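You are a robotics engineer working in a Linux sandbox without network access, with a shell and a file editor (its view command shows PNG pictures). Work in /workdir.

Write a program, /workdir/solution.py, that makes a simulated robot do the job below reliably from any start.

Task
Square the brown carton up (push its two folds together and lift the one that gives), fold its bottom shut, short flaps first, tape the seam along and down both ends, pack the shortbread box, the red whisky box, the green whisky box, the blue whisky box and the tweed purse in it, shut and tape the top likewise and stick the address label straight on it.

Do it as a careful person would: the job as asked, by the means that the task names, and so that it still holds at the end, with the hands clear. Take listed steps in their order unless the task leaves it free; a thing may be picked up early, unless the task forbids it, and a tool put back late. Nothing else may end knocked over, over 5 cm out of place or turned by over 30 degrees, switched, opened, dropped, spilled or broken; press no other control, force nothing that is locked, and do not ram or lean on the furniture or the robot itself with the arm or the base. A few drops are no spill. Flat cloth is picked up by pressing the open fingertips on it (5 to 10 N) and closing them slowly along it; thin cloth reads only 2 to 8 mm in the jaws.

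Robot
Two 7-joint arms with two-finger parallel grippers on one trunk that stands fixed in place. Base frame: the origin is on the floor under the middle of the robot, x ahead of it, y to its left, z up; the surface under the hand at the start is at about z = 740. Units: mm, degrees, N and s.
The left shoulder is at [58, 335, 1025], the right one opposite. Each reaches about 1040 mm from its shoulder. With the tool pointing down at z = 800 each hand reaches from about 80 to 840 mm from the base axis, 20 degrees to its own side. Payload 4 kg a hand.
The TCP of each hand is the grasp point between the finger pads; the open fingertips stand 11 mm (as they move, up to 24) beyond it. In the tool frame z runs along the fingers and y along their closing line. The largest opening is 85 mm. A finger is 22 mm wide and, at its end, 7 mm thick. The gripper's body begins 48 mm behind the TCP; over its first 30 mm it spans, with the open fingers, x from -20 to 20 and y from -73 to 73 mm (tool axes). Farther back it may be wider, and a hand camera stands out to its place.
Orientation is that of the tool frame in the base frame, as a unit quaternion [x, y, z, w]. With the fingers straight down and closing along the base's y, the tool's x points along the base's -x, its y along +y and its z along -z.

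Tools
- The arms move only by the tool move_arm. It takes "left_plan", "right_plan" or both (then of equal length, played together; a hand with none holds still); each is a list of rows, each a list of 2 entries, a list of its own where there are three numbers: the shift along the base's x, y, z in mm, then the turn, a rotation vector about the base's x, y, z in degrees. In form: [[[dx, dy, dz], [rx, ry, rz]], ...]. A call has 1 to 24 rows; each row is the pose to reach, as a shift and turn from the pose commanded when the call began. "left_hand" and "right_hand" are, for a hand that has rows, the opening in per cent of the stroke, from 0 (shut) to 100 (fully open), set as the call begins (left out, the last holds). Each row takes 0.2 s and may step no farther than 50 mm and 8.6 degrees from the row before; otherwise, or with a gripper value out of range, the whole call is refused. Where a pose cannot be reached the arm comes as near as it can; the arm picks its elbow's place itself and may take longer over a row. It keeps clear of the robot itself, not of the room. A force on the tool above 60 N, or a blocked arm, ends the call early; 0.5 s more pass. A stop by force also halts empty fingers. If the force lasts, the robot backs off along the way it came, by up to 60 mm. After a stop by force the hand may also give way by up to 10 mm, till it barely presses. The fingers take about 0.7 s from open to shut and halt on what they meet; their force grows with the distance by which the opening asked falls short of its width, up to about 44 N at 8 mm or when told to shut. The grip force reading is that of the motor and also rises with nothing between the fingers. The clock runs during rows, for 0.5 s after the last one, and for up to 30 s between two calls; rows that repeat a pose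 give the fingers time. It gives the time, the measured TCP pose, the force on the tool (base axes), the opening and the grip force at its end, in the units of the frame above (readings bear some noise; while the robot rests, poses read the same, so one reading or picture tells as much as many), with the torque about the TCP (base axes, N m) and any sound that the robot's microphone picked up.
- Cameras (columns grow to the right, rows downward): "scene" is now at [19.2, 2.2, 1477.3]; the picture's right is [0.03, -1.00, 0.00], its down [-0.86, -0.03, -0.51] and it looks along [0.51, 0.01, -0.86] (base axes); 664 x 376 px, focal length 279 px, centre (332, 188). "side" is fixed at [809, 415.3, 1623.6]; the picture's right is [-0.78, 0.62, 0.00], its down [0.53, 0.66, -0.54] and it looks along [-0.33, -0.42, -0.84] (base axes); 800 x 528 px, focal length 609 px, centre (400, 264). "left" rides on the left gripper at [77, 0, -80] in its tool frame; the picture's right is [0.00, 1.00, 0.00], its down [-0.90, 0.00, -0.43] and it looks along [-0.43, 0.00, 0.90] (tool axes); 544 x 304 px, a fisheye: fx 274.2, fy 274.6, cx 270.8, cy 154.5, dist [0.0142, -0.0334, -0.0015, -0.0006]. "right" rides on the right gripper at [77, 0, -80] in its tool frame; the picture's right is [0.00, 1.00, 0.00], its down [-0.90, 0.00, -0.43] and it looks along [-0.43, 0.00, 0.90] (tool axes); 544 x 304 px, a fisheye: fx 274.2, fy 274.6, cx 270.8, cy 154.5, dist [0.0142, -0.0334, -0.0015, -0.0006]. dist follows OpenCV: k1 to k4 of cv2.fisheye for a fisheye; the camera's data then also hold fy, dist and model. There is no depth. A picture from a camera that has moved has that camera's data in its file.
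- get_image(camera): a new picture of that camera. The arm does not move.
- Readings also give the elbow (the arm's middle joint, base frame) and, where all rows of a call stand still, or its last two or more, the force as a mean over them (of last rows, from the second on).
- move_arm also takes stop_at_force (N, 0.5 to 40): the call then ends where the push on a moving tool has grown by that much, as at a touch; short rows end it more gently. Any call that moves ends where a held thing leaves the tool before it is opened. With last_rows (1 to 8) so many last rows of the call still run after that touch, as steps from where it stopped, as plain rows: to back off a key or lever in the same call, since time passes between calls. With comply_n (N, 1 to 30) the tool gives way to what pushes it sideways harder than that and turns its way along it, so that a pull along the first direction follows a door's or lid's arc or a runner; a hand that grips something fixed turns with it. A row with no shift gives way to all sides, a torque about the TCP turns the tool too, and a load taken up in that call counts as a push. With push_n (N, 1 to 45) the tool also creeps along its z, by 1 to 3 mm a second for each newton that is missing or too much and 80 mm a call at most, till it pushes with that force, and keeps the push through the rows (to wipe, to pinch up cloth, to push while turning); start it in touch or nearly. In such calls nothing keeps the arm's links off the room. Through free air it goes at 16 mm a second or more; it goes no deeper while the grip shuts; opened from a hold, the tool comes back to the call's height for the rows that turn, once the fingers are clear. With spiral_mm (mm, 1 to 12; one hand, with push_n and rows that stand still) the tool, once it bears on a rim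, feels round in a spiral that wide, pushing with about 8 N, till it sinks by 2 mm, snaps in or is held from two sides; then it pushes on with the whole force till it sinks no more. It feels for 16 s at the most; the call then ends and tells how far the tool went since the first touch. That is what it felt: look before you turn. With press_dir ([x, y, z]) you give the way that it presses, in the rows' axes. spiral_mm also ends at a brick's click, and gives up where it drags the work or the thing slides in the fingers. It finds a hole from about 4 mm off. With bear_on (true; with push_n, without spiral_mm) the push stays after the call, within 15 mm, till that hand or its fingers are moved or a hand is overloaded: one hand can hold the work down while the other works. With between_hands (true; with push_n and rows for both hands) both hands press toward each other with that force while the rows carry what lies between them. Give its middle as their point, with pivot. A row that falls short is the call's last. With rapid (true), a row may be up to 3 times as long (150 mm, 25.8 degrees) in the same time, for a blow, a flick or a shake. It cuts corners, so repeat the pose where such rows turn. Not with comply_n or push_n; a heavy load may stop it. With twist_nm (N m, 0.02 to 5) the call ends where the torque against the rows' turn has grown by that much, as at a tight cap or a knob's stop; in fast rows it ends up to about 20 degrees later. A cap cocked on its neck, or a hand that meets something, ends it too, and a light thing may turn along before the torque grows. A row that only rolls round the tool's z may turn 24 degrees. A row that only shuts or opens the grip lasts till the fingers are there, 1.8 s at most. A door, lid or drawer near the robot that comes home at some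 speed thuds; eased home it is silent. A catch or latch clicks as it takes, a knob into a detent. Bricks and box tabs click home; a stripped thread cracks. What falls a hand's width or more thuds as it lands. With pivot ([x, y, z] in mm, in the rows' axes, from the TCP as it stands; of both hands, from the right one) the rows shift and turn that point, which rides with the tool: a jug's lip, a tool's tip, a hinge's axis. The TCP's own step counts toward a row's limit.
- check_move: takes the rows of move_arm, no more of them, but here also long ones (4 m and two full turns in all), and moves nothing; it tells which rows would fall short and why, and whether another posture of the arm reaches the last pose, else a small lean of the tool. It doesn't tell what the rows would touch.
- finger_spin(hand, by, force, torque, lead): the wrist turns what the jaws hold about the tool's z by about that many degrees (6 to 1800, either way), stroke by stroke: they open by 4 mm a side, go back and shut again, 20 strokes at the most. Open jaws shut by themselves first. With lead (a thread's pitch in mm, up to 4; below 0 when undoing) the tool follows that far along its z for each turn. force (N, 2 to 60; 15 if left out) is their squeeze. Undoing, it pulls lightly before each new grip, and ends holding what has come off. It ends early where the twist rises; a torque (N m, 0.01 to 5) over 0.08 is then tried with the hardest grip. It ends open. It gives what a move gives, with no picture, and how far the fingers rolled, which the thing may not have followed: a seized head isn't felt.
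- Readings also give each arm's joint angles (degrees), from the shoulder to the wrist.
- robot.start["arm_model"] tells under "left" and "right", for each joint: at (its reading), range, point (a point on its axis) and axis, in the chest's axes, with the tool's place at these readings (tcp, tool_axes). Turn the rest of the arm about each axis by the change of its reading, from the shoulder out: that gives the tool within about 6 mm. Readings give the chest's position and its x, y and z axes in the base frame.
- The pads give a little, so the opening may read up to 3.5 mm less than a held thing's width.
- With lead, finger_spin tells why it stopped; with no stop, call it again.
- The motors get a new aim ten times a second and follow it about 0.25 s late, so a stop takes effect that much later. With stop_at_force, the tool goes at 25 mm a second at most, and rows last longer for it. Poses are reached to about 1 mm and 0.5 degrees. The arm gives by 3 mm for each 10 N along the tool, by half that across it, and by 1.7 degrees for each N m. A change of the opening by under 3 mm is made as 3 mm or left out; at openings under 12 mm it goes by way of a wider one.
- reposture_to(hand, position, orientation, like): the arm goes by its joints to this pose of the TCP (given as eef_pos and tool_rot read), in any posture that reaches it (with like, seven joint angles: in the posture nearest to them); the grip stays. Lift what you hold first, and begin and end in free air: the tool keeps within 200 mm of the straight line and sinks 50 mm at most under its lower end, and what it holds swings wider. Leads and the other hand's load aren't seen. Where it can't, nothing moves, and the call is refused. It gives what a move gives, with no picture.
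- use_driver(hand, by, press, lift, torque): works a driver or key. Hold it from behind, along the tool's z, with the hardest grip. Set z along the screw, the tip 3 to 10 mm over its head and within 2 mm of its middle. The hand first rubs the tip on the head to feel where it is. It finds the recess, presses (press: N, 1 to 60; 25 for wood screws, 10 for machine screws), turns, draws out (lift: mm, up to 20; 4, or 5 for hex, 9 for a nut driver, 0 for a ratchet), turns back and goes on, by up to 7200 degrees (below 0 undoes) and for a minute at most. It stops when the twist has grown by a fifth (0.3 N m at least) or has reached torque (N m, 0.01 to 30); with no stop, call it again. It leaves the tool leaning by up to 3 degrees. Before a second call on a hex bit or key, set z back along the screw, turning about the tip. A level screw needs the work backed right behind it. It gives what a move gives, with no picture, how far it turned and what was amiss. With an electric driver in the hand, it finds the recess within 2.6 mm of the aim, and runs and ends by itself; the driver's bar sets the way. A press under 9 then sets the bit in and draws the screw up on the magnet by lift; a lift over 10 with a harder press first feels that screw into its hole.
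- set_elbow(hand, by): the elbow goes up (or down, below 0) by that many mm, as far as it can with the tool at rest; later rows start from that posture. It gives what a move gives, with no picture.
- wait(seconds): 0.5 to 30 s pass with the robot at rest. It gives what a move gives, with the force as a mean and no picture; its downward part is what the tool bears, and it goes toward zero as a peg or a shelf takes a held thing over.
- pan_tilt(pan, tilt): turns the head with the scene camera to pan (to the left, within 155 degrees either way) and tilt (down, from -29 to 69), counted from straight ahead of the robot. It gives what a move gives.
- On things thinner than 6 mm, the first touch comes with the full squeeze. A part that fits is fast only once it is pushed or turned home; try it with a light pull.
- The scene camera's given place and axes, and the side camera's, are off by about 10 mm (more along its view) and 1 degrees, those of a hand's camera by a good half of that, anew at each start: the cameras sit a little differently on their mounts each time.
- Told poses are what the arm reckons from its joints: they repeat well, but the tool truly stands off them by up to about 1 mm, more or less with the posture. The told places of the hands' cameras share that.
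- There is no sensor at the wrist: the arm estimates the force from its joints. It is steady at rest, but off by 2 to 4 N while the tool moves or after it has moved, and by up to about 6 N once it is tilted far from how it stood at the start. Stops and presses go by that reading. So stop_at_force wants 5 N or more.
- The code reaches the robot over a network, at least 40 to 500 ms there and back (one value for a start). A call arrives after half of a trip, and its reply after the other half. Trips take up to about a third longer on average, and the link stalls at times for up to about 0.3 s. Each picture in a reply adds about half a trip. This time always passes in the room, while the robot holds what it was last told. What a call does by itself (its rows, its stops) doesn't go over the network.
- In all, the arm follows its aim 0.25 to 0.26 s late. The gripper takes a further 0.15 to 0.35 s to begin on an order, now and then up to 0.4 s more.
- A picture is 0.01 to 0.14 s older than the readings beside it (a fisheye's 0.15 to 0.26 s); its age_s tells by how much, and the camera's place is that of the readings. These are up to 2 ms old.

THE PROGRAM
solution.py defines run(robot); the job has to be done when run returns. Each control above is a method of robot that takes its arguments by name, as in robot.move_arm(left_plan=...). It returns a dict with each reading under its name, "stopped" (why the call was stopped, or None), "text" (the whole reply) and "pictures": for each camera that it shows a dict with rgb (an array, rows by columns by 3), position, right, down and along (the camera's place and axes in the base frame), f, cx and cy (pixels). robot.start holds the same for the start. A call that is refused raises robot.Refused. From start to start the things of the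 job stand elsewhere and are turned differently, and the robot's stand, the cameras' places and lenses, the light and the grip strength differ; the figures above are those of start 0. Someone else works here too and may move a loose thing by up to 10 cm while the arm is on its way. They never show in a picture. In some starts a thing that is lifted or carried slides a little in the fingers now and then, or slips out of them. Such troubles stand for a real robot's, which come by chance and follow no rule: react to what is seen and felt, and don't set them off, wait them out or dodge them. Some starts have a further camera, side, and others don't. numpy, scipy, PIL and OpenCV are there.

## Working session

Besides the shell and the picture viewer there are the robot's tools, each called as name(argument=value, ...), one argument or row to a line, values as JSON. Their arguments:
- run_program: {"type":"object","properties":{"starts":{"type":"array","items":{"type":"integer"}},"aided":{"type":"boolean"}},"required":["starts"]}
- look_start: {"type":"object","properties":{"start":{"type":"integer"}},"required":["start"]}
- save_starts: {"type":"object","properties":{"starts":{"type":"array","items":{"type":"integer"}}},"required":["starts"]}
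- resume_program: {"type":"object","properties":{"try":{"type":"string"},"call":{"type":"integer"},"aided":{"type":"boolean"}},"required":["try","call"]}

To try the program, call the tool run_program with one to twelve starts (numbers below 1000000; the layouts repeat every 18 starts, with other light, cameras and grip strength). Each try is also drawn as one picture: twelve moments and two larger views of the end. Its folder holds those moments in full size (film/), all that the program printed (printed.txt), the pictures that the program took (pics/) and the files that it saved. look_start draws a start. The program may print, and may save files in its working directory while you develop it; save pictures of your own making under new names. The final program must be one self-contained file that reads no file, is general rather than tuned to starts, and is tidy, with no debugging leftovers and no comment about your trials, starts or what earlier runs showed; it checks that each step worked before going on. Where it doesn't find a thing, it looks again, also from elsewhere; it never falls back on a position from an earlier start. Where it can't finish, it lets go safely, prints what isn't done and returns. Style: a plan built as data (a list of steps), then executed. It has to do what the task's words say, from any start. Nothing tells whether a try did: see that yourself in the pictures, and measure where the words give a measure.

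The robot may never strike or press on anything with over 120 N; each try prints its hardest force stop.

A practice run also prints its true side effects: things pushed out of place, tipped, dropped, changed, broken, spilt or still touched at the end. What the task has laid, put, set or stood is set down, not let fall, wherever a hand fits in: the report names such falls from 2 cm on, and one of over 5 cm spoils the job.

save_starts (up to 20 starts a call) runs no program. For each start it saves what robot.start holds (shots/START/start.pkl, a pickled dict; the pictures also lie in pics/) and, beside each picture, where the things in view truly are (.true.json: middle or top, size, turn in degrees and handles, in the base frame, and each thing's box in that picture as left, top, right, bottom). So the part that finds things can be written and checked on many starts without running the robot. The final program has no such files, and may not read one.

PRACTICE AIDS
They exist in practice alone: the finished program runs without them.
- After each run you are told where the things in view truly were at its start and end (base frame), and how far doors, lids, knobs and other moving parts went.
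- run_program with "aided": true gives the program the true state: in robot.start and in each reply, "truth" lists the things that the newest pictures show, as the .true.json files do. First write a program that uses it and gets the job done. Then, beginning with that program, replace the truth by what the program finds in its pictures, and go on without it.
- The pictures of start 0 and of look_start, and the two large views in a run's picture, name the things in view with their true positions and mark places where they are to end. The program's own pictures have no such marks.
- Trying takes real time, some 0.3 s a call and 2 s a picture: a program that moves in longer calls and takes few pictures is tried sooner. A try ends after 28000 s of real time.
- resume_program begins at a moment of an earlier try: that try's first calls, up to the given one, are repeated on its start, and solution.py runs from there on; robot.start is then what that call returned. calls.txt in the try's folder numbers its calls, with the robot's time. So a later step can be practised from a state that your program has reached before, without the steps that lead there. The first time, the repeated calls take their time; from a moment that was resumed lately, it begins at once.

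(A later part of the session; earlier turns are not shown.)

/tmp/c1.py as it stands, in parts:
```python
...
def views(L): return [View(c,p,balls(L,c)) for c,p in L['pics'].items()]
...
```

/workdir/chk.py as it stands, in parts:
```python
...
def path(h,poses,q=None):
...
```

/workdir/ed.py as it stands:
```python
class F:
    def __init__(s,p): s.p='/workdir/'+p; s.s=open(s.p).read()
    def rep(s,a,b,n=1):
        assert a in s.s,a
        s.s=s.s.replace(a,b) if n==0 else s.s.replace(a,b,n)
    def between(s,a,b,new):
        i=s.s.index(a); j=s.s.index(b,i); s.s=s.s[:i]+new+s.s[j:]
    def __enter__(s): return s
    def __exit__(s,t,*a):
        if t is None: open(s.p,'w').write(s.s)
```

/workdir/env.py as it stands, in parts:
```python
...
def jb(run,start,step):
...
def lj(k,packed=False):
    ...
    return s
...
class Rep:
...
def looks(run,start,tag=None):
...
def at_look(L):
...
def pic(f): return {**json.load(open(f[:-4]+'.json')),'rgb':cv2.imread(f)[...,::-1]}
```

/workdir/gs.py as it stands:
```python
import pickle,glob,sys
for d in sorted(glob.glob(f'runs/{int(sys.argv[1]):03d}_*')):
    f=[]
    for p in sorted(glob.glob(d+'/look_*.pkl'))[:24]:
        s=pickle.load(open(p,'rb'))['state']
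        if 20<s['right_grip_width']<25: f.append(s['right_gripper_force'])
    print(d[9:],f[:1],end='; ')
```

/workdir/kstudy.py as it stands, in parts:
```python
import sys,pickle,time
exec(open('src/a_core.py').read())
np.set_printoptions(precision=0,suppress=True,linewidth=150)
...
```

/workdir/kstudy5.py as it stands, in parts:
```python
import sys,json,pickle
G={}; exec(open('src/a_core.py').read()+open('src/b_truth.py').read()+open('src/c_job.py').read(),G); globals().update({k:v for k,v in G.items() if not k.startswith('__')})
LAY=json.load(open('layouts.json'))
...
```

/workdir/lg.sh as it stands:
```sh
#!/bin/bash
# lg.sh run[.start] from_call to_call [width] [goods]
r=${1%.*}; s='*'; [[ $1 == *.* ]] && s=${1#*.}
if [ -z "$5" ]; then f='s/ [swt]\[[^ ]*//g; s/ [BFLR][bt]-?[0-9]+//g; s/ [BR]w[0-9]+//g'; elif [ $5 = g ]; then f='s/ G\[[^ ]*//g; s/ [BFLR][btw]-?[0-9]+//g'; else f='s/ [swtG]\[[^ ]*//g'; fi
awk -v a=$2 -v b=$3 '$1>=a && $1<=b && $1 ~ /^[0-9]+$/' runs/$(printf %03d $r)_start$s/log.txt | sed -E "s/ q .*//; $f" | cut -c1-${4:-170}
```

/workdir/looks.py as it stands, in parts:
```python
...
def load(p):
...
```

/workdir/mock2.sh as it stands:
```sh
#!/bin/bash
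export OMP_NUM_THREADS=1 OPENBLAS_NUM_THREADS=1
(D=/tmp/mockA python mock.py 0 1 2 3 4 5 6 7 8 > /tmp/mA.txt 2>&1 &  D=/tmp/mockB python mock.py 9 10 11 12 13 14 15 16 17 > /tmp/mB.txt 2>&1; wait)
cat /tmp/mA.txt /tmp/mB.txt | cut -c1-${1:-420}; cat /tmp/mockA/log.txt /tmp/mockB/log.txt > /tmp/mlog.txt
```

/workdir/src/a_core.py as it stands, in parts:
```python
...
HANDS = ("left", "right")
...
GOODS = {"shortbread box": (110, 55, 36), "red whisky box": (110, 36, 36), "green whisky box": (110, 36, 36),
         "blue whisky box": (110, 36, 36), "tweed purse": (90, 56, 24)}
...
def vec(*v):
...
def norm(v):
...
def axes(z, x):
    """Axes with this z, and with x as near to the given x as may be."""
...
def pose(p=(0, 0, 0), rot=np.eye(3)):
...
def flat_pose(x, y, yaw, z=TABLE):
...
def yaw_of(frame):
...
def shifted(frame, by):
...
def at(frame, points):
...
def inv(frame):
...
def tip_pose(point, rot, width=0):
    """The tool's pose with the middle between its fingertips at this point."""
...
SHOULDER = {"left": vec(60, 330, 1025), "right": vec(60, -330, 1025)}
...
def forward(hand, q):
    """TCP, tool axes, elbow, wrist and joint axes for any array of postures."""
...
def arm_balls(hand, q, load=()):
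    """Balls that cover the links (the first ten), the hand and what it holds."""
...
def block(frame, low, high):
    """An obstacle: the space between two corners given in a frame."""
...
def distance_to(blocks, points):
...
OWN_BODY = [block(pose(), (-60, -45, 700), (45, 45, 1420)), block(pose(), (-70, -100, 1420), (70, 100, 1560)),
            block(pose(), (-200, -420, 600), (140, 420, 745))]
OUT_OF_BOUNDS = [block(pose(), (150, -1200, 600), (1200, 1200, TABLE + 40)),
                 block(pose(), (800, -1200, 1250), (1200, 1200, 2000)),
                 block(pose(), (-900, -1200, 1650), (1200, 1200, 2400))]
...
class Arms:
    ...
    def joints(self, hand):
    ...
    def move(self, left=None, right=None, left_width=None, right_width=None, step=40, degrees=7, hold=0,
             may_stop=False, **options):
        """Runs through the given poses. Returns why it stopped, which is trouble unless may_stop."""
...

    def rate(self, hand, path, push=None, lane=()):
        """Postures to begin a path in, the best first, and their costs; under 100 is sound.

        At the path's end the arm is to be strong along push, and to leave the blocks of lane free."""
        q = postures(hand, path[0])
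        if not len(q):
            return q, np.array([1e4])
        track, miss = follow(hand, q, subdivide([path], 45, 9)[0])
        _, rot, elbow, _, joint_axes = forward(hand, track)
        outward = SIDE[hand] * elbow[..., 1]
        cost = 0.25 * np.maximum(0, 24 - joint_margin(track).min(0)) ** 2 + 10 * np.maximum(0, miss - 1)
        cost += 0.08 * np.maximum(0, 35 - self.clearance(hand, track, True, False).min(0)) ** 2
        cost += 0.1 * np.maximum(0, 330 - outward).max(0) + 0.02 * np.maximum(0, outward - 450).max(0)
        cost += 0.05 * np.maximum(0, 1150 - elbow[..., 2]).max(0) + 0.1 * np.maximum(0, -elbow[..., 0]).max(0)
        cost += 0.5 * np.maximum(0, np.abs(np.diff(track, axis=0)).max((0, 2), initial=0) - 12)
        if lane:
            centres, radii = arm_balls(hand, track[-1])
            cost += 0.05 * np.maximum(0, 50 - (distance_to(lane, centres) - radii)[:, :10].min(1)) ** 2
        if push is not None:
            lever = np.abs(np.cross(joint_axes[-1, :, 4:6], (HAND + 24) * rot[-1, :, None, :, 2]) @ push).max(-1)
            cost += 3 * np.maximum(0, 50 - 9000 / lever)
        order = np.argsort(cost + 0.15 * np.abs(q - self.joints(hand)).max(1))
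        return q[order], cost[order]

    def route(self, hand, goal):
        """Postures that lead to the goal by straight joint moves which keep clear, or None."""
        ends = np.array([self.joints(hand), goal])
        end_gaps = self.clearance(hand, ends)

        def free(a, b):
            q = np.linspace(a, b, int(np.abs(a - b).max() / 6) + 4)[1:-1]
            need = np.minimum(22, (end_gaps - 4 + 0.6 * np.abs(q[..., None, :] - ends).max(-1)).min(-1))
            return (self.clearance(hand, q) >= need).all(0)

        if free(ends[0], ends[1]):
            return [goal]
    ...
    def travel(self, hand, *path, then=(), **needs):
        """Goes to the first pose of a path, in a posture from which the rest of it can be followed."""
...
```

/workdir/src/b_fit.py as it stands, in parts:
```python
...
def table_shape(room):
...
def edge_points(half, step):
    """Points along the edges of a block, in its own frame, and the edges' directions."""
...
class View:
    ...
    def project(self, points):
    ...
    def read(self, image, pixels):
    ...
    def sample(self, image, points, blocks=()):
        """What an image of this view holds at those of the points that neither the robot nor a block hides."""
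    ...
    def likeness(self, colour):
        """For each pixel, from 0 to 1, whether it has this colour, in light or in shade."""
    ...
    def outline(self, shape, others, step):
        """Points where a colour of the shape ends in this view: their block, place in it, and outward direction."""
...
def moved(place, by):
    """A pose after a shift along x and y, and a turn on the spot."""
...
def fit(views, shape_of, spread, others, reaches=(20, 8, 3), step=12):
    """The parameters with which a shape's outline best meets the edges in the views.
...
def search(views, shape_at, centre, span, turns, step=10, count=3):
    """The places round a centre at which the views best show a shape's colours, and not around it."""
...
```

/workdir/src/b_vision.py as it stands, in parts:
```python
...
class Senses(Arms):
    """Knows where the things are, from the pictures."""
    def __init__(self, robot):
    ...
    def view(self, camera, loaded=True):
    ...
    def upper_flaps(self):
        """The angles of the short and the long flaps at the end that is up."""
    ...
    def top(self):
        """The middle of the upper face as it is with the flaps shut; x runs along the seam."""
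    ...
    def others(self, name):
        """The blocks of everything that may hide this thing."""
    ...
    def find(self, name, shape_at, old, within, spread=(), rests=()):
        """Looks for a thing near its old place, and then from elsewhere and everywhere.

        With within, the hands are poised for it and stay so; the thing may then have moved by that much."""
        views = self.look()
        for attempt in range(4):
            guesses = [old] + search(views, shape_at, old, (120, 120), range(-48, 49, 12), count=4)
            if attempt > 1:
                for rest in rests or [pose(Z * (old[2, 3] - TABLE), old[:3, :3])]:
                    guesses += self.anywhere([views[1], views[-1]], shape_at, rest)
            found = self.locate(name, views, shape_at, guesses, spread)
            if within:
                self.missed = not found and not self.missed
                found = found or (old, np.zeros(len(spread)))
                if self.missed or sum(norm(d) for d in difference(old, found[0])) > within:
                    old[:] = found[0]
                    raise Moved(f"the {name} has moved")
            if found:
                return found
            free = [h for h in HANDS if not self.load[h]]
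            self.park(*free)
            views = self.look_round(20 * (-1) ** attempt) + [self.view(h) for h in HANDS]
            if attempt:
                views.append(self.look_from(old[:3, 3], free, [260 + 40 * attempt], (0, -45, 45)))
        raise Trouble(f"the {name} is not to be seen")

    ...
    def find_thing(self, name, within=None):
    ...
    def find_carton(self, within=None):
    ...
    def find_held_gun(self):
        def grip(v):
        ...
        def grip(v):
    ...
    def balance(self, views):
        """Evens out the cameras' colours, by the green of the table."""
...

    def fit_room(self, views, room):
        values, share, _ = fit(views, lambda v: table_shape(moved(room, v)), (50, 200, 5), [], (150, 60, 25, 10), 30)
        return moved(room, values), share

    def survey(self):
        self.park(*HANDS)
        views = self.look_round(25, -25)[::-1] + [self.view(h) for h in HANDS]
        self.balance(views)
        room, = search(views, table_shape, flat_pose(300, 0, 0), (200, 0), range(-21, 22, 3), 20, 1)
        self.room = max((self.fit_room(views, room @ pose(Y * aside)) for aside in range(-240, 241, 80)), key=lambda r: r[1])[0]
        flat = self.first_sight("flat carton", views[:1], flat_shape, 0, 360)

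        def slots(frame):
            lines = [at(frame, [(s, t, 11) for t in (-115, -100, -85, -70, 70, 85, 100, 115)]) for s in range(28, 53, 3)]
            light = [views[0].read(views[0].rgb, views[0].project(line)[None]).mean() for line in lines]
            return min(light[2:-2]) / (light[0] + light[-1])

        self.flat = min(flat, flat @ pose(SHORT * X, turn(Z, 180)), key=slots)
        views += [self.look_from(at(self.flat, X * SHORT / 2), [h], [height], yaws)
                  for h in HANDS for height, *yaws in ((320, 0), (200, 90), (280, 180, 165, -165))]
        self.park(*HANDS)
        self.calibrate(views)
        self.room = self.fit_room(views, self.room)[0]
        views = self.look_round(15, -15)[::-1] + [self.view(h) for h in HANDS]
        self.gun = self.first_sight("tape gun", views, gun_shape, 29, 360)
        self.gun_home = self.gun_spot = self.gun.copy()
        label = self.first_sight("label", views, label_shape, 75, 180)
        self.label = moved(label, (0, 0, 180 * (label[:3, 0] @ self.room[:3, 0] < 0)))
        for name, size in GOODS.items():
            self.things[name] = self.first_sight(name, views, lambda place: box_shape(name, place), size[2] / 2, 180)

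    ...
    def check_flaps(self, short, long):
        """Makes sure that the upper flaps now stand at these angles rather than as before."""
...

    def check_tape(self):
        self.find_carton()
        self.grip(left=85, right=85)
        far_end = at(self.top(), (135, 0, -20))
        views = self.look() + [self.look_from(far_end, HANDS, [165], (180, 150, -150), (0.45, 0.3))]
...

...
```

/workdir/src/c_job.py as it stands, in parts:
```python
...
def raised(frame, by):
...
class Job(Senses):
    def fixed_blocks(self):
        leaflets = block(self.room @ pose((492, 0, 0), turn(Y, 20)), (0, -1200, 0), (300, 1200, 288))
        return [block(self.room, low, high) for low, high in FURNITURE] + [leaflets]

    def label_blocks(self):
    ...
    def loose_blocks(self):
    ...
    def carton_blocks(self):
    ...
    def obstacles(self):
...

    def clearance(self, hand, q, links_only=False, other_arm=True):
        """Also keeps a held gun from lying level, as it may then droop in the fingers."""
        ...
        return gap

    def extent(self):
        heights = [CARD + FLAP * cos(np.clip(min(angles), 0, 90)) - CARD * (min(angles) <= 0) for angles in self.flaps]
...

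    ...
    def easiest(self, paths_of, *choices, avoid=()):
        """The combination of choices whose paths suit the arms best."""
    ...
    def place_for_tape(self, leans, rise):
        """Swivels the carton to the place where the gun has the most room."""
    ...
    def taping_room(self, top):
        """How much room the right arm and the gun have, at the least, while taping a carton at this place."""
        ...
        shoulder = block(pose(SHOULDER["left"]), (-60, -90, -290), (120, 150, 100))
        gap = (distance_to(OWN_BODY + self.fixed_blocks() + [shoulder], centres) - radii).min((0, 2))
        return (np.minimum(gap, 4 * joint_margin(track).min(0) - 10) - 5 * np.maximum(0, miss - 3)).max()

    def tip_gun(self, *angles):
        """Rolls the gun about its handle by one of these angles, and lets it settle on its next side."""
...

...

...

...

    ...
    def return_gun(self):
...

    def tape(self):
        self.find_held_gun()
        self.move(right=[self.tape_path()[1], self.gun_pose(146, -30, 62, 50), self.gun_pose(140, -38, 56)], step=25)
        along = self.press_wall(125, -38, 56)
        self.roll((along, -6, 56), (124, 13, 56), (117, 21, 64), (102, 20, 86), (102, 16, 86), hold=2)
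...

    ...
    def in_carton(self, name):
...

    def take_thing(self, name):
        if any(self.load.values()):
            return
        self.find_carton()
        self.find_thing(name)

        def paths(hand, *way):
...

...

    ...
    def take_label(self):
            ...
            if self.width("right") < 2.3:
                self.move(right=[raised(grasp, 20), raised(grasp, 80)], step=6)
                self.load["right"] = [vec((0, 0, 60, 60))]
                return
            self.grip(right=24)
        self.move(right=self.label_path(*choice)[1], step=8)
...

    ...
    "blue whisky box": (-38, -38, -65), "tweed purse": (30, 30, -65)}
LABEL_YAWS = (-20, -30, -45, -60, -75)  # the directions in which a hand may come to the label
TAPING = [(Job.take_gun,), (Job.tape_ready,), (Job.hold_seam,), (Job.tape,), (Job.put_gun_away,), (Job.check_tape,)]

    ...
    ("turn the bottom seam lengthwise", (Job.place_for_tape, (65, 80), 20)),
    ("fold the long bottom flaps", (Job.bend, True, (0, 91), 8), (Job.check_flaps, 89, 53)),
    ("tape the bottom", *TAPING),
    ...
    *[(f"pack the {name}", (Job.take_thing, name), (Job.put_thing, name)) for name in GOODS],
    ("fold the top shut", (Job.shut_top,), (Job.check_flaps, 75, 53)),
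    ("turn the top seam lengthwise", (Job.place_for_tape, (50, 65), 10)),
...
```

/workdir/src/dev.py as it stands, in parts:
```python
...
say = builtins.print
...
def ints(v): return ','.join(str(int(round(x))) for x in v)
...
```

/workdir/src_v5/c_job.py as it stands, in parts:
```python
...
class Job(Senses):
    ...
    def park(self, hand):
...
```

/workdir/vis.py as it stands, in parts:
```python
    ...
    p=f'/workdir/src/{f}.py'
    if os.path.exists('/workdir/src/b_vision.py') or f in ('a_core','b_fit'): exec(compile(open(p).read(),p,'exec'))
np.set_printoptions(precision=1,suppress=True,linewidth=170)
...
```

View /workdir/v/a.png

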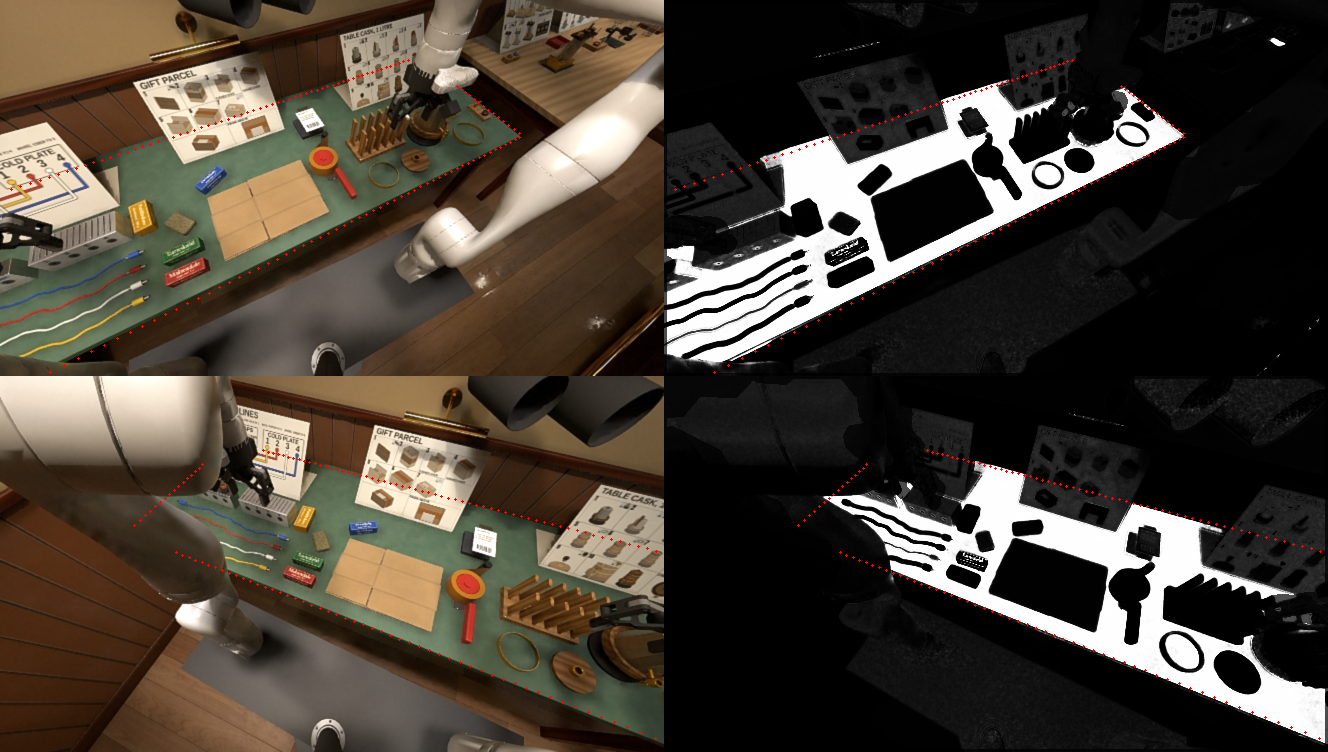

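```bash
cd /workdir && python - <<'E'
from ed import F
with F('src/b_vision.py') as f:
    f.between('    def fit_room(self, views, room):','    def survey(self):','''    def find_room(self, views):
        """Finds the table: its front by the edge, and its place along that by where the green lies."""
        def refined(room, *reaches):
            return moved(room, fit(views, lambda v: table_shape(moved(room, v)), (50, 15, 5), [], reaches, 30)[0])

        def green(room):
            strip = at(room, list(product(range(30, 131, 20), range(-1100, 1025, 10), [0])))
            return sum((v.sample(v.likeness("table"), strip) - 0.5).sum() for v in views)

        front = refined(search(views, table_shape, flat_pose(300, 0, 0), (200, 0), range(-21, 22, 3), 20, 1)[0], 150, 60, 25)
        self.room = refined(max((front @ pose(Y * aside) for aside in range(-400, 401, 10)), key=green), 25, 10)

''')
    f.between('        room, = search(views, table_shape','        flat = self.first_sight','        self.find_room(views)\n')
    f.rep("self.room = self.fit_room(views, self.room)[0]","self.find_room(views)")
E
python mk.py; cat > roomtest.py <<'E'
exec(open('/workdir/env.py').read())
for d in sorted(glob.glob('runs/06[238]_start*')):
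    st=int(d.split('start')[1]); room=lj(st%18).room
    fs=sorted(glob.glob(d+'/pics/*.png')); fs=[f for f in fs if '/000' not in f][:5]
    line=[l for l in open(d+'/log.txt').read().split('  fit')[0].split('\n') if ' q ' in l][-1]; ql,qr=[list(map(float,x.split(','))) for x in line.split(' q ')[1].split()]
    j=Job.__new__(Job)
    class R: start={**pickle.load(open(f'shots/{st%18}/start.pkl','rb')),'left_joint angles':ql,'right_joint angles':qr}
    Senses.__init__(j,R); views=[]
    for f in fs[2::-1]+fs[3:]:
        c=os.path.basename(f)[4:-4]; j.robot=Rep({c:pic(f)}); views.append(j.view(c))
    j.balance(views); j.find_room(views); e=inv(room)@j.room
    for c,m in pickle.load(open(d+'/st_square.pkl','rb'))['mounts'].items(): j.mounts[c][:]=m
    j.find_room(views); e2=inv(room)@j.room
    say(d[6:8],st,ints(e[:2,3]),round(yaw_of(e),1),'>',ints(e2[:2,3]),round(yaw_of(e2),1),end=' | ')
E
python roomtest.py
```

```text
62 1 -1,-9 -0.2 > -2,12 -0.2 | 62 2 -27,20 -0.8 > -2,-7 -0.1 | 62 3 -5,-10 0.7 > 1,8 0.3 | 62 4 7,-12 -0.8 > 0,-10 -0.0 | 62 5 -6,6 -0.1 > 0,2 0.1 | 62 6 9,18 0.6 > 1,15 0.2 | 62 7 5,33 0.1 > -1,11 -0.2 | 62 8 0,-11 0.1 > 1,4 0.0 | 63 10 -12,131 -0.3 > 0,134 -0.2 | 63 11 -8,-7 0.0 > -1,12 -0.5 | 63 2 -27,19 -0.8 > -1,-6 -0.0 | 63 4 7,-12 -0.8 > 0,-10 -0.0 | 63 5 -6,6 -0.1 > 1,2 0.1 | 63 7 5,32 0.1 > -1,11 -0.2 | 63 8 -1,-11 0.1 > 1,4 0.0 | 63 9 -4,16 0.3 > 3,-6 0.3 | 68 11 -8,-7 0.1 > -1,10 -0.5 | 68 12 10,-5 0.4 > -2,0 -0.4 | 68 13 0,2 0.4 > -2,-3 -0.3 | 68 14 -1,-9 0.2 > 4,-8 0.4 | 68 15 16,17 -1.4 > -4,4 -0.4 | 68 16 -12,35 -1.0 > 3,-9 0.3 | 68 17 11,-25 -0.2 > 3,-8 0.2 | 68 2 -26,21 -0.8 > -2,-5 -0.0 | 68 3 -5,-10 0.7 > 1,8 0.3 | 68 4 7,-13 -0.8 > 0,-10 -0.0 | 68 9 -4,16 0.3 > 3,-5 0.4 | 
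```

```bash
cd /workdir && cat > k12.py <<'E'
# finger room at each thing's grasp
exec(open('/workdir/env.py').read())
for k in range(18):
    j=lj(k); out=[]
    for name,(l,w,h) in GOODS.items():
        p=j.things.pop(name); pts=at(p,[(x,s*(w/2+11+9),h/2-12) for x in (-11,0,11) for s in (1,-1)])
        cp=distance_to([block(j.room,(270,414,0),(350,700,70))],pts).min(); nb=distance_to(j.loose_blocks(),pts).min()
        r=(inv(j.room)@p)[:2,3]
        out.append(f"{name[0]}({r[0]:.0f},{r[1]:.0f})"+(f" PLATE{cp:.0f}" if cp<40 else '')+(f" nb{nb:.0f}" if nb<20 else ''))
    say(k,*out)
E
python k12.py
```

```text
0 s(289,286) r(58,252) nb12 g(128,243) b(412,136) t(445,294)
1 s(412,132) nb17 r(73,268) nb13 g(142,267) nb14 b(212,267) t(374,28)
2 s(425,57) r(74,267) nb13 g(143,268) b(395,158) t(457,274)
3 s(294,267) r(118,219) g(404,108) b(189,326) t(390,344) PLATE38
4 s(431,344) r(64,292) g(150,260) b(248,243) t(334,213)
5 s(284,227) r(73,268) nb14 g(144,268) b(374,64) t(400,217)
6 s(326,296) r(50,294) g(142,244) b(224,298) t(479,322)
7 s(299,252) nb11 r(70,303) g(187,260) b(380,252) t(424,64)
8 s(387,-55) r(29,155) g(120,262) b(289,265) t(411,345)
9 s(447,59) r(75,266) nb14 g(145,267) b(286,233) t(424,198)
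10 s(284,294) nb3 r(121,290) g(423,138) b(214,267) t(442,322)
11 s(391,-58) r(56,239) g(141,272) nb10 b(208,263) t(395,119)
12 s(295,310) r(118,208) nb19 g(114,307) b(436,255) t(428,52)
13 s(322,366) PLATE0 r(73,269) nb14 g(143,268) nb15 b(370,129) t(249,262)
14 s(454,314) r(76,246) g(215,256) b(351,241) t(435,56)
15 s(441,352) r(76,261) nb7 g(140,265) b(237,253) t(402,110)
16 s(388,83) r(75,267) nb13 g(144,267) nb14 b(214,267) t(396,308)
17 s(293,281) nb12 r(134,247) g(388,105) b(214,268) t(450,284)
```

```bash
cd /workdir && sed -e "s#runs/06\[238\]_start\*#runs/063_start10#" roomtest.py > v/t.py; cat >> v/t.py <<'E'
say((inv(room)@jb(63,10,'square').room)[:2,3], fs)
ims=[]
for v in views:
    im=np.clip(v.rgb,0,255).astype(np.uint8)[...,::-1].copy(); lk=np.uint8(40*v.free+v.likeness('table')*215*(.3+.7*v.free))[...,None].repeat(3,2)
    for p in v.project(v.outline(table_shape(room),[],30)[2]): cv2.circle(im,tuple(np.int32(p)),1,(0,0,255),-1); cv2.circle(lk,tuple(np.int32(p)),1,(0,0,255),-1)
    ims.append(np.hstack([im,lk]))
cv2.imwrite('v/a.png',cv2.resize(np.vstack(ims[:3]),None,fx=.8,fy=.8))
E
python v/t.py
```

```text
63 10 -12,131 -0.3 > 0,134 -0.2 | [-0.1 -7.9] ['runs/063_start10/pics/007_scene.png', 'runs/063_start10/pics/009_scene.png', 'runs/063_start10/pics/011_scene.png', 'runs/063_start10/pics/012_left.png', 'runs/063_start10/pics/013_right.png']
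```

View /workdir/v/a.png

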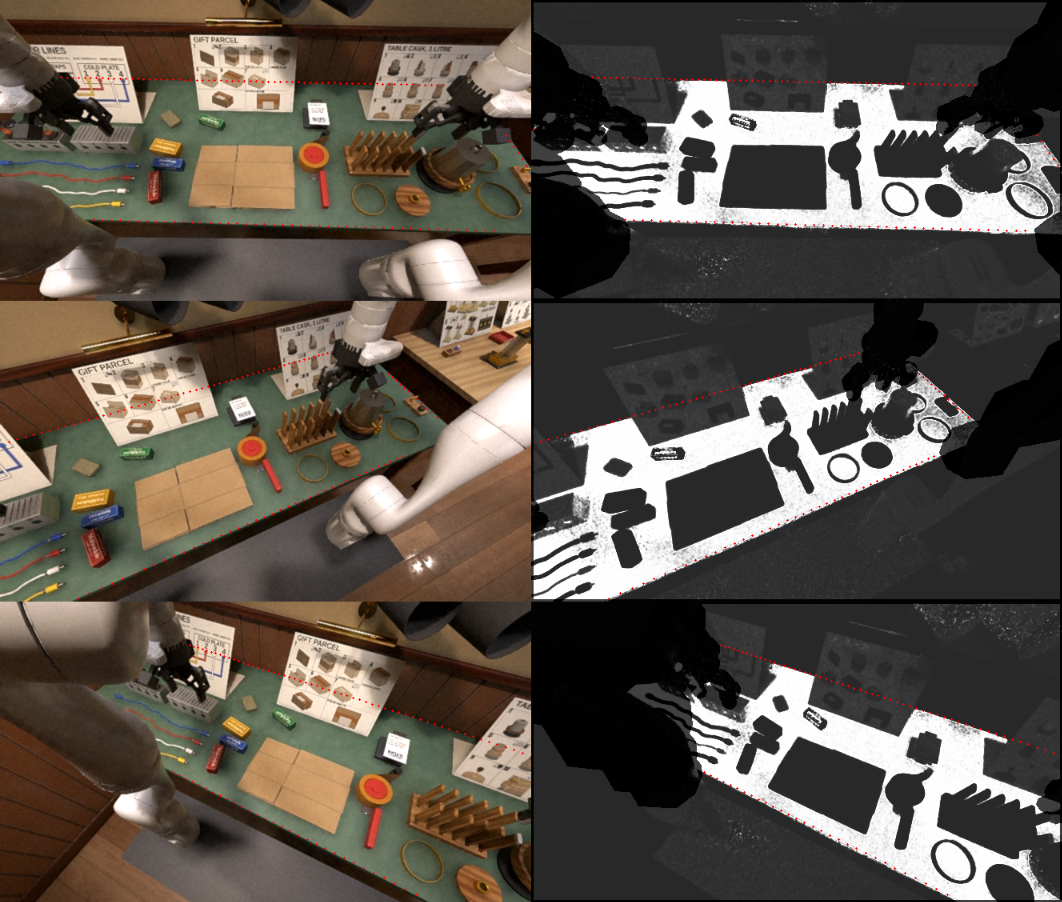

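```bash
cd /workdir && python - <<'E'
from ed import F
with F('src/b_vision.py') as f:
    f.rep('strip) - 0.5).sum()','strip) - 0.12).sum()')
    f.rep('range(30, 131, 20), range(-1100','range(20, 251, 15), range(-1100')
E
python mk.py; python roomtest.py | sed -E 's/ -?[0-9]\.[0-9]//g'
```

```text
62 1 -1,5 > -2,14 | 62 2 -26,19 > -2,-7 | 62 3 -5,-10 > 1,8 | 62 4 8,-13 > 0,-10 | 62 5 -6,13 > 0,2 | 62 6 5,42 > 1,15 | 62 7 5,33 > -1,11 | 62 8 -1,49 > 1,4 | 63 10 -13,-4 > 0,-9 | 63 11 -8,-7 > -1,15 | 63 2 -26,18 > -1,-6 | 63 4 7,-13 > 0,-10 | 63 5 -6,12 > 1,2 | 63 7 5,32 > -1,11 | 63 8 -1,50 > 1,4 | 63 9 -4,16 > 3,-6 | 68 11 -8,-7 > -1,14 | 68 12 10,-5 > -2,10 | 68 13 -1,5 > -2,-5 | 68 14 -1,-21 > 4,-10 | 68 15 16,6 > -4,4 | 68 16 -14,-5 > 3,-12 | 68 17 11,-26 > 3,-8 | 68 2 -26,20 > -2,-7 | 68 3 -5,-10 > 1,8 | 68 4 7,-13 > 0,-10 | 68 9 -4,16 > 3,-5 | 
```

```bash
cd /workdir && ./lg.sh 68.12 209 217 200 ; ./lg.sh 68.12 240 251 150; awk '/== tape1/{f=1} f' runs/068_start12/log.txt | grep -E 'easiest' | head -4 | cut -c1-200; python gs.py 68; python jumps.py 68 | cut -c1-200 | head -30
```

```text
209 l368,48,1044 F1,0,-4 w0 r416,-377,768 F2,-1,2 w22 C[374,46,866]y-156t90 G[458,-355,769]y6t0 
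210 l368,48,1044 F2,2,-4 w0 r504,-302,966 F3,-1,-4 w22 C[374,46,866]y-156t90 G[540,-313,938]y-33t66 Lw87 
211 l368,48,1044 F2,2,-4 w0 r520,-293,1029 F3,-1,-4 w22 C[374,46,866]y-156t90 G[551,-301,995]y-35t74 Lw87 
215 l369,49,1044 F0,2,-1 w0 r529,-156,1074 F4,3,0 w0 C[363,57,866]y-152t90 Lw87 ['stopped (right hand): the held thing left the tool']
216 l368,48,1044 F0,0,-3 w0 r531,-162,1073 F5,-1,0 w0 C[363,57,866]y-152t90 Lw87 
217 l368,48,1044 F0,0,-3 w0 r531,-162,1073 F4,-1,0 w0 C[363,57,866]y-152t90 Lw87 
240 l330,400,1080 F0,1,-3 w0 r742,-275,999 F1,-2,1 w60 C[363,57,866]y-152t90 G[507,-225,786]y96t90 
241 l330,400,1080 F1,1,-3 w0 r513,-277,881 F1,0,2 w60 C[363,57,866]y-152t90 G[507,-225,786]y96t90 
245 l330,400,1080 F1,2,-3 w0 r513,-277,770 F2,0,1 w60 C[363,57,866]y-152t90 G[507,-225,786]y96t90 
246 l330,400,1080 F1,2,-3 w0 r512,-277,770 F1,1,1 w34 C[363,57,866]y-152t90 G[507,-225,786]y96t90 
247 l330,400,1080 F1,1,-2 w0 r508,-278,804 F2,-2,-4 w34 C[363,57,866]y-152t90 G[497,-224,810]y95t46 ['right hand out of reach, approached as far as th
248 l330,400,1080 F1,1,-1 w0 r508,-276,803 F0,-4,-1 w50 C[363,57,866]y-152t90 G[493,-236,769]y108t0 
249 l330,400,1080 F0,2,-1 w0 r510,-276,827 F2,-3,1 w50 C[363,57,866]y-152t90 G[493,-236,769]y108t0 ['right hand out of reach, approached as far as the
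250 l330,400,1080 F0,2,-1 w0 r510,-276,827 F2,-3,1 w50 C[363,57,866]y-152t90 G[493,-236,769]y108t0 
251 l330,400,1080 F-1,1,-1 w0 r510,-277,1000 F2,-1,1 w50 C[363,57,866]y-152t90 G[493,-236,769]y108t0 
  easiest 54:['right',300,0] 106:['right',300,-45] 152:['right',300,45] 10000:['left',300,0] 10024:['left',300,45] 10052:['left',300,-45]
  easiest 276:['right',-1,-55] 312:['right',1,-55] 10000:['left',-1,-55] 10036:['left',1,-55]
  easiest 0:['right',300,-45] 0:['right',300,0] 0:['right',300,45] 9:['left',300,-45] 11:['left',300,0] 13:['left',300,45]
  easiest 0:['left',165,-150,0] 0:['left',165,-150,0] 0:['left',165,150,0] 0:['left',165,150,0] 0:['left',165,180,0] 0:['left',165,180,0] 6:['right',165,150,0] 9:['right',165,180,0] 11:['right',165,15
start11 [24.0]; start12 [28.7]; start13 [19.9]; start14 [40.8]; start15 [22.7]; start16 [22.7]; start17 [34.3]; start2 [23.5]; start3 [34.2]; start4 []; start9 [36.4]; 068_start11 C@77-78:square_up [ -1 -14] y0 hand 121; C@78-80:square_up [  0 -19] y-1 hand 121
068_start12 w@80-81:square_up [-2 14] y1 hand 229; C@211-215:tape_ready [-11  11] y4 hand 178; C@668-669:put_gun_away [25 -1] y6 hand 140
068_start13 
068_start14 
068_start15 
068_start16 C@79-81:square_up [ -3 -17] y0 hand 121
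068_start17 C@78-79:square_up [ -1 -14] y0 hand 122; C@328-332:bend [ -1 -17] y0 hand 127; w@388-388:put_thing [ 184 -153] y260 hand 327
068_start2 C@81-82:square_up [ -1 -14] y0 hand 122
068_start3 w@158-159:place_for_tape [ 1 14] y11 hand 170
068_start4 
068_start9 
```

```bash
cd /workdir && python - <<'E'
from ed import F
with F('src/c_job.py') as f:
    f.rep('''        gap = (distance_to(OWN_BODY + self.fixed_blocks() + [shoulder], centres) - radii).min((0, 2))''',
          '''        blocks = OWN_BODY + self.fixed_blocks() + self.label_blocks() + [shoulder]
        gap = (distance_to(blocks, centres) - radii).min((0, 2))''')
    f.rep('''    def tip_gun(self, *angles):''','''    def keep_taping_room(self):
        self.find_carton()
        if self.taping_room(self.top()) < 0:
            if self.in_hand is not None:
                self.return_gun()
            self.place_for_tape((50, 65, 80), 15)

    def tip_gun(self, *angles):''')
    f.rep('''TAPING = [(Job.take_gun,), (Job.tape_ready,), (Job.hold_seam,), (Job.tape,), (Job.put_gun_away,), (Job.check_tape,)]''',
          '''TAPING = [(Job.keep_taping_room,), (Job.take_gun,), (Job.tape_ready,), (Job.hold_seam,), (Job.tape,),
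          (Job.put_gun_away,), (Job.check_tape,)]''')
    f.rep('''    def tape(self):
        self.find_held_gun()
''','''    def tape(self):
        self.find_held_gun()
        self.upper_flaps()[:] = FOLDED  # till the tape is seen to hold them down
''')
    f.rep("(Job.check_flaps, 89, 53)","(Job.check_flaps, *FOLDED)")
    f.rep("(Job.check_flaps, 75, 53)","(Job.check_flaps, *FOLDED)")
    f.rep('''LABEL_YAWS = (''','''FOLDED = 89, 53  # the angles at which the short and the long flaps rest once they have been folded
LABEL_YAWS = (''')
    f.rep('''                self.move(right=[raised(grasp, 20), raised(grasp, 80)], step=6)
                self.load["right"] = [vec((0, 0, 60, 60))]
''','''                self.load["right"] = [vec((0, 0, 60, 60))]
                self.move(right=[raised(grasp, 20), raised(grasp, 80)], step=6)
''')
    f.rep('''    def take_thing(self, name):
        if any(self.load.values()):
            return
        self.find_carton()
        self.find_thing(name)
''','''    def draw_clear(self, name):
        """Slides a thing under the fingertips to where they have room on both its sides, if they have none."""
        half, blocks = vec(*GOODS[name]) / 2, self.fixed_blocks() + self.others(name)
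        rim = at(self.things[name], edge_points(half, 15)[0] * (1, 1, 0))
        fingers = at(self.things[name], list(product((-11, 0, 11), (half[1] + 20, -half[1] - 20), [0])))
        if distance_to(blocks, fingers).min() > -2 or self.in_carton(name):
            return

        def merit(by):
            gaps = [distance_to(blocks, rim + part * by).min() for part in (0, 0.3, 0.6, 1)]
            return distance_to(blocks, fingers + by).min() + 2 * min(0, min(gaps) - min(3, gaps[0])) - norm(by) / 20

        def paths(hand, side):
            on_top = self.things[name] @ tip_pose(Z * half[2], axes(-Z, side * Y), 36)
            return {hand: [raised(on_top, 110), raised(on_top, 4), on_top, shifted(on_top, shift)]}

        shift = max(vec(*product(range(-70, 71, 10), range(-70, 71, 10), [0])), key=merit)
        h, side = self.easiest(paths, HANDS, (1, -1), avoid=self.carton_blocks())
        self.park(HANDS[h == "left"])
        self.grip(**{h: 36})
        self.travel(h, *paths(h, side)[h])
        self.find_thing(name, within=25)
        _, ready, on_top, end = paths(h, side)[h]
        self.move(**{h: ready}, step=20)
        self.move(**{h: [on_top] * 5 + [end]}, step=6, push_n=7, press_dir=[0, 0, -1])
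        self.move(**{h: raised(self.aim[h], 130)}, step=25)
        self.things[name] = shifted(self.things[name], shift)
        self.find_thing(name)

    def take_thing(self, name):
        if any(self.load.values()):
            return
        self.find_carton()
        self.find_thing(name)
        self.draw_clear(name)
''')
with F('src/b_vision.py') as f:
    f.rep('''    def check_tape(self):
''','''    def check_tape(self):
        self.check_flaps(90, 90)
''')
    f.rep("free, [260 + 40 * attempt], (0, -45, 45))","free, (260 + 40 * attempt, 190), (0, -45, 45))")
E
python mk.py; python undef.py | grep -v LOG; cat mock.py | head -70
```

```text
undefined self top
unused __getattr__
unused _easiest
unused optimize
unused os
# mock.py [layouts...] : kinematic dry run of solution.py (dev build with truth)
import sys,json,pickle,os,io,contextlib,time
D=os.environ.get('D','/tmp/mock'); os.makedirs(D,exist_ok=True); os.chdir(D)
G={}; exec(compile(open('/workdir/solution.py').read(),'solution.py','exec'),G); globals().update({k:v for k,v in G.items() if not k.startswith('__')})
LAY=json.load(open('/workdir/layouts.json'))
class Mock:
    class Refused(Exception): pass
    def __init__(s,k):
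        s.start=pickle.load(open(f'/workdir/shots/{k}/start.pkl','rb')); s.start['truth']=LAY[str(k)]['truth']
        s.q={h:vec(*s.start[h+'_joint angles']) for h in HANDS}; s.w={h:85 for h in HANDS}; s.t=0; s.job=None; s.worst={}; s.step=''
        s.cmd={h:tool_at(h,s.q[h]) for h in HANDS}; s.start.update(s.reply())
    def reply(s,stopped=None):
        r={'stopped':stopped,'text':'','time':s.t,'pictures':{}}
        for h in HANDS:
            T=tool_at(h,s.q[h]); r.update({h+'_eef_pos':T[:3,3].tolist(),h+'_tool_rot':Rotation.from_matrix(T[:3,:3]).as_quat().tolist(),h+'_joint angles':s.q[h].tolist(),h+'_ft_force':[0,0,0],h+'_torque':[0,0,0],h+'_grip_width':s.w[h],h+'_gripper_force':20})
        return r
    def note(s,tracks):
        n=max(len(t) for t in tracks.values()); T={h:tracks.get(h,np.repeat(s.q[h][None],n,0)) for h in HANDS}
        B={h:arm_balls(h,T[h],s.job.load[h]) for h in HANDS}; w=s.worst.setdefault(s.step,{})
        def put(k,v,x=''):
            if v<w.get(k,1e9): w[k]=v; WH[s.step,k]=str([x.lineno for x in traceback.extract_stack() if x.filename=='solution.py'][0]-OFF)+x
        D=norm(B['left'][0][:,:,None]-B['right'][0][:,None])-B['left'][1][:,None]-B['right'][1]
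        put('arms',min(D[:,:10].min(),D[:,:,:10].min())); put('hands',D[:,:22,:22].min())
        for h in tracks:
            put('J'+h[0],joint_margin(T[h]).min(),'j%d'%(1+np.minimum(T[h]-LOW,HIGH-T[h]).min(0).argmin())); D=np.array([(distance_to([b],B[h][0])-B[h][1]).min(0) for b in s.job.fixed_blocks()[1:]+OWN_BODY]); put('room'+h[0],D.min(),'b%d/%d'%np.unravel_index(D.argmin(),D.shape))
            put('tab'+h[0],(B[h][0][:,:,2]-B[h][1]-TABLE)[:,np.r_[:10,12:len(HAND_BALLS)+10]].min())
    def move_arm(s,**kw):
        tr={}; miss=0
        for h in HANDS:
            if kw.get(h+'_hand') is not None: s.w[h]=max(kw[h+'_hand']*0.85,22*any(x.name=='take_gun' for x in traceback.extract_stack()))
            if h+'_plan' not in kw: continue
            rows=[pose(s.cmd[h][:3,3]+d,Rotation.from_rotvec(np.radians(r)).as_matrix()@s.cmd[h][:3,:3]) for d,r in kw[h+'_plan']]
            tr[h],m=follow(h,s.q[h],rows); s.q[h]=tr[h][-1]; s.cmd[h]=rows[-1]; miss=max(miss,m)
        s.t+=0.5+0.2*len(rows); s.note(tr); return s.reply('short' if miss>10 else None)
    def reposture_to(s,hand,position,orientation,like):
        q=vec(*like); s.note({hand:np.linspace(s.q[hand],q,20)}); s.t+=np.abs(q-s.q[hand]).max()/12; s.q[hand]=q; s.cmd[hand]=tool_at(hand,q); return s.reply()
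    def wait(s,seconds): s.t+=seconds; return s.reply()
    def get_image(s,camera): return {'pictures':{camera:{'rgb':np.zeros((4,4,3),np.uint8)}}}
    def pan_tilt(s,**k): return s.reply()
MOCKW={}; WH={}; OFF=open('/workdir/solution.py').read().split('# ---------------------------------------------------------------- the job')[0].count('\n')-2
def press_wall(s,along,height,pitch):
    s.roll((along+13*np.sign(along),height,pitch)); s.roll((along,height,pitch)); return along
Job.press_wall=press_wall
def survey(self):
    lay=LAY[str(K)]; self.room=np.array(lay['room']); get=lambda n:[t for t in lay['truth'] if t['name']==n]
    c=(get("brown carton")+[dict(centre=[506,77],yaw=-111)])[0]; self.flat=flat_pose(*c["centre"][:2],c["yaw"])
    g=get("red tape gun"); g=flat_pose(*g[0]["centre"][:2],g[0]["yaw"]) if g else self.room@pose((225,-290,0)); self.gun=np.array(lay['gun']) if 'gun' in lay else g@pose((142,-51,29))
    l=get("address label")[0]; self.label=flat_pose(*l["centre"][:2],l["yaw"]+90,815); w=sorted(get("whisky box"),key=lambda t:t.get("colour",0))
    self.things={n:flat_pose(*t["centre"][:2],t["yaw"],t["centre"][2]) for n,t in zip(GOODS,get("shortbread box")+w+get("tweed purse"))}
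    self.gun_home=self.gun_spot=self.gun.copy(); self.park(*HANDS)
    for h in HANDS:
        for way in ((320,0),(200,90),(280,180,165,-165)): self.look_from(at(self.flat,(75,0,0)),[h],way[:1],way[1:])
        self.park(h)
Senses.survey=survey; PLAN[0]=('',(survey,)); Senses.find=lambda s,n,sh,old,w,spread=(),rests=():(old,np.zeros(len(spread))); Senses.view=Senses.look=lambda *a,**k:[]
Senses.find_held_gun=lambda s:None; Senses.shows_colour=lambda *a:1
def check_tape(s): s.look_from(at(s.top(),(135,0,-20)),HANDS,[165],(180,150,-150),(.45,.3))
Senses.locate=lambda s,n,*a,**k:n=='carton'
SUB={Job.check_flaps:lambda *a:None,Job.check_tape:check_tape}
G['LOG']=open('log.txt','w'); G['MOCK']=True
VERB='-v' in sys.argv; only=[a[1:] for a in sys.argv if a[0]=='+']
for k in [int(a) for a in sys.argv[1:] if a.isdigit()] or range(18):
    m=Mock(k); job=Job(Counting(m,0)); m.job=job; out=''; t0=time.process_time()
    K=k
    for name,(_,*acts) in zip(NAMES,PLAN):
        m.step=name; G['LOG'].write(f'== {name}\n')
        try:
            with contextlib.redirect_stdout(G['LOG']): [SUB.get(f,f)(job,*args) for f,*args in acts]
        except Exception as e: out+=f' {name}: TROUBLE {e!r} {[f.lineno for f in traceback.extract_tb(e.__traceback__)][1:]}'; break
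    for name,w in m.worst.items():
        bad={a:f'{round(v)}@{WH[name,a]}' for a,v in w.items() if VERB and (not only or name in only) or v<{'h':-15,'J':5,'r':12,'a':5,'t':5}[a[0]]}
```

```bash
cd /workdir && python - <<'E'
from ed import F
with F('src/c_job.py') as f:
    f.rep("self.fixed_blocks() + self.others(name)\n","self.fixed_blocks() + self.carton_blocks() + self.others(name)\n")
with F('mock.py') as f:
    f.rep("Senses.find_held_gun=lambda","Senses.find_held_gun=Senses.find_held_label=lambda")
E
cat upgun.py | head -12; python upgun.py; python mk.py; time ./mock2.sh 330
```

```text
exec(open('env.py').read())
for d in sorted(glob.glob('runs/0[6-9]*_*/st_square.pkl')):
    r,s=int(d[5:8]),int(d.split('/')[1][9:]); j=jb(r,s,'square'); t=lj(s%18)
    if s<18 and 'gun' not in LAY[str(s)]: LAY[str(s)]['gun']=j.gun.tolist()
json.dump(LAY,open('layouts.json','w')); say([k for k in LAY if 'gun' not in LAY[k] and not any(t['name']=='red tape gun' for t in LAY[k]['truth'])])
[]
0 t=1208 cpu=37  pack5{rooml=-1@621b9/23} label{roomr=2@671b9/22}
1 t=1235 cpu=36  bottomup{Jr=3@229j4 roomr=12@229b7/8} tape1{Jr=3@534j4 roomr=5@524b9/8} tape2{roomr=11@524b2/26}
2 t=1200 cpu=36  upright{roomr=8@229b7/8} pack5{rooml=-26@621b9/23}
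3 t=1274 cpu=39  pack5{Jl=3@621j4 rooml=-5@621b4/22}
4 t=1276 cpu=38  square{Jl=3@119j4 roomr=10@116b1/8} bottomup{Jr=4@229j4} upright{roomr=12@229b7/8} pack1{rooml=-8@621b4/23} label{roomr=5@671b9/22}
5 t=1214 cpu=41  bottomup{Jr=2@229j4 roomr=-9@229b7/8} tape1{Jr=5@534j4 roomr=5@524b9/8} upright{Jr=-2@229j4 roomr=11@229b7/8} spread{Jr=0@297j4}
6 t=743 cpu=28  pack5: TROUBLE Trouble('the left arm finds no way') [1599, 1585, 429] bottomup{Jr=1@229j4}
7 t=1266 cpu=42  label{roomr=-31@671b9/22} check3{roomr=-26@-6b1/8}
8 t=1219 cpu=44  tape1{roomr=6@444b1/8} upright{roomr=12@229b7/9} pack1{roomr=12@621b1/8} pack5{rooml=-6@616b4/13} tape2{roomr=6@444b1/8} label{roomr=-26@671b9/22}
9 t=1213 cpu=39  pack1{rooml=8@621b9/22}
10 t=1209 cpu=35  tape1{roomr=5@524b2/26} pack5{rooml=-4@621b9/22} tape2{roomr=7@524b2/26}
11 t=1199 cpu=38  bottomup{Jr=3@229j4} upright{Jr=5@229j4 roomr=8@229b7/8}
12 t=1218 cpu=37  upright{roomr=11@229b7/8} pack5{rooml=-1@621b9/23} label{roomr=-21@708b1/8} check3{roomr=-21@-6b1/8}
13 t=1239 cpu=38  bottomup{Jr=0@229j4 roomr=4@229b7/8} upright{roomr=12@229b7/8} pack1{rooml=4@615b4/12} pack2{Jl=5@616j4}
14 t=1199 cpu=40  tape1{roomr=5@444b1/8} upright{roomr=6@229b7/9} pack5{rooml=-4@621b9/23} tape2{roomr=5@444b1/8} label{roomr=-26@671b9/22}
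15 t=1217 cpu=43  bottomup{Jr=5@229j6} short1{Jr=5@297j6} tape1{roomr=2@444b1/8} pack1{rooml=-11@621b4/23} tape2{roomr=2@444b1/8} label{roomr=-28@708b1/8} check3{roomr=-28@-6b1/8}
16 t=1211 cpu=41  upright{roomr=9@229b7/8}
17 t=1224 cpu=41  bottomup{Jr=3@229j4 roomr=-15@229b7/21} upright{Jr=1@229j4 roomr=9@229b7/8} spread{Jr=2@297j4} pack5{rooml=-17@621b9/23}
real	5m55.803s
user	11m31.071s
sys	0m2.903s
```

```bash
cd /workdir && python - <<'E'
from ed import F
with F('src/a_core.py') as f:
    f.between('    def clearance(self, hand, q, links_only','    def rate(self','''    def gaps(self, hand, q, links_only=False, other_arm=True):
        """For the arm in these postures, the gap between each of its balls and anything else."""
        centres, radii = arm_balls(hand, q, self.load[hand])
        other = HANDS[hand == "left"]
        blocks = OWN_BODY + [block(pose(SHOULDER[other]), (-45, -45, -290), (45, 45, 45))] + self.obstacles()
        if links_only:
            centres, radii = centres[..., :10, :], radii[:10]
        else:
            blocks += OUT_OF_BOUNDS
        gaps = distance_to(blocks, centres)
        own_base = [block(pose(SHOULDER[hand]), (-45, -45, -290), (45, 45, 45))]
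        gaps[..., 6:] = np.minimum(gaps[..., 6:], distance_to(own_base, centres[..., 6:, :]))
        if other_arm:
            theirs, their_radii = arm_balls(other, self.joints(other), self.load[other])
            squares = (centres ** 2).sum(-1)[..., None] - 2 * centres @ theirs.T + (theirs ** 2).sum(-1)
            gaps = np.minimum(gaps, (np.sqrt(np.abs(squares)) - their_radii).min(-1))
        return gaps - radii

    def clearance(self, *arguments, **options):
        return self.gaps(*arguments, **options).min(-1)

''')
    f.rep("end_gaps = self.clearance(hand, ends)","end_gaps = self.gaps(hand, ends)")
    f.rep('''            need = np.minimum(22, (end_gaps - 4 + 0.6 * np.abs(q[..., None, :] - ends).max(-1)).min(-1))
            return (self.clearance(hand, q) >= need).all(0)''','''            away = np.abs(q[..., None, :] - ends).max(-1, keepdims=True)
            return (self.gaps(hand, q) >= np.minimum(22, (end_gaps - 4 + 0.6 * away).min(-2))).all((0, -1))''')
    f.rep("end_gaps = self.gaps(hand, ends)\n","end_gaps = self.gaps(hand, ends)\n        end_gaps = np.minimum(end_gaps, np.maximum(6, end_gaps.min(1, keepdims=True)))\n")
with F('src/c_job.py') as f:
    f.between('    def clearance(self, hand, q, links_only','    def extent(self','''    def gaps(self, hand, q, links_only=False, other_arm=True):
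        """Also keeps a held gun from lying level, as it may then droop in the fingers."""
        gaps = super().gaps(hand, q, links_only, other_arm)
        if hand == "right" and self.in_hand is not None and not links_only:
            level = np.abs(forward(hand, q)[1][..., 2:, :] @ self.in_hand[2, :3])
            gaps = np.concatenate([gaps, 115 - 150 * level], -1)
        return gaps

''')
    f.rep("(0, -1200, 0), (300, 1200, 288))","(0, -1200, 0), (300, 215, 288))")
E
cat > v/t.py <<'E'
exec(open('/workdir/env.py').read())
ims=[]
for st in (13,3):
    L=next(looks(68,st)); j=at_look(L); v=j.view('scene'); im=cv2.resize(np.clip(v.rgb,0,255).astype(np.uint8)[...,::-1],None,fx=2,fy=2)
    for into,half in j.fixed_blocks()[2:]:
        P=at(inv(into),edge_points(half,12)[0]); R=at(inv(j.room),P); P=P[(R[:,0]<700)&(abs(R[:,1])<1000)]
        for p in v.project(P): cv2.circle(im,tuple(np.int32(2*p+.5)),1,(255,0,255),-1)
    ims.append(im[:480])
cv2.imwrite('v/a.png',np.vstack(ims))
E
python mk.py; python v/t.py; (./mock2.sh 300 > v/mock.txt 2>&1 &)
```

```text
(no output)
```

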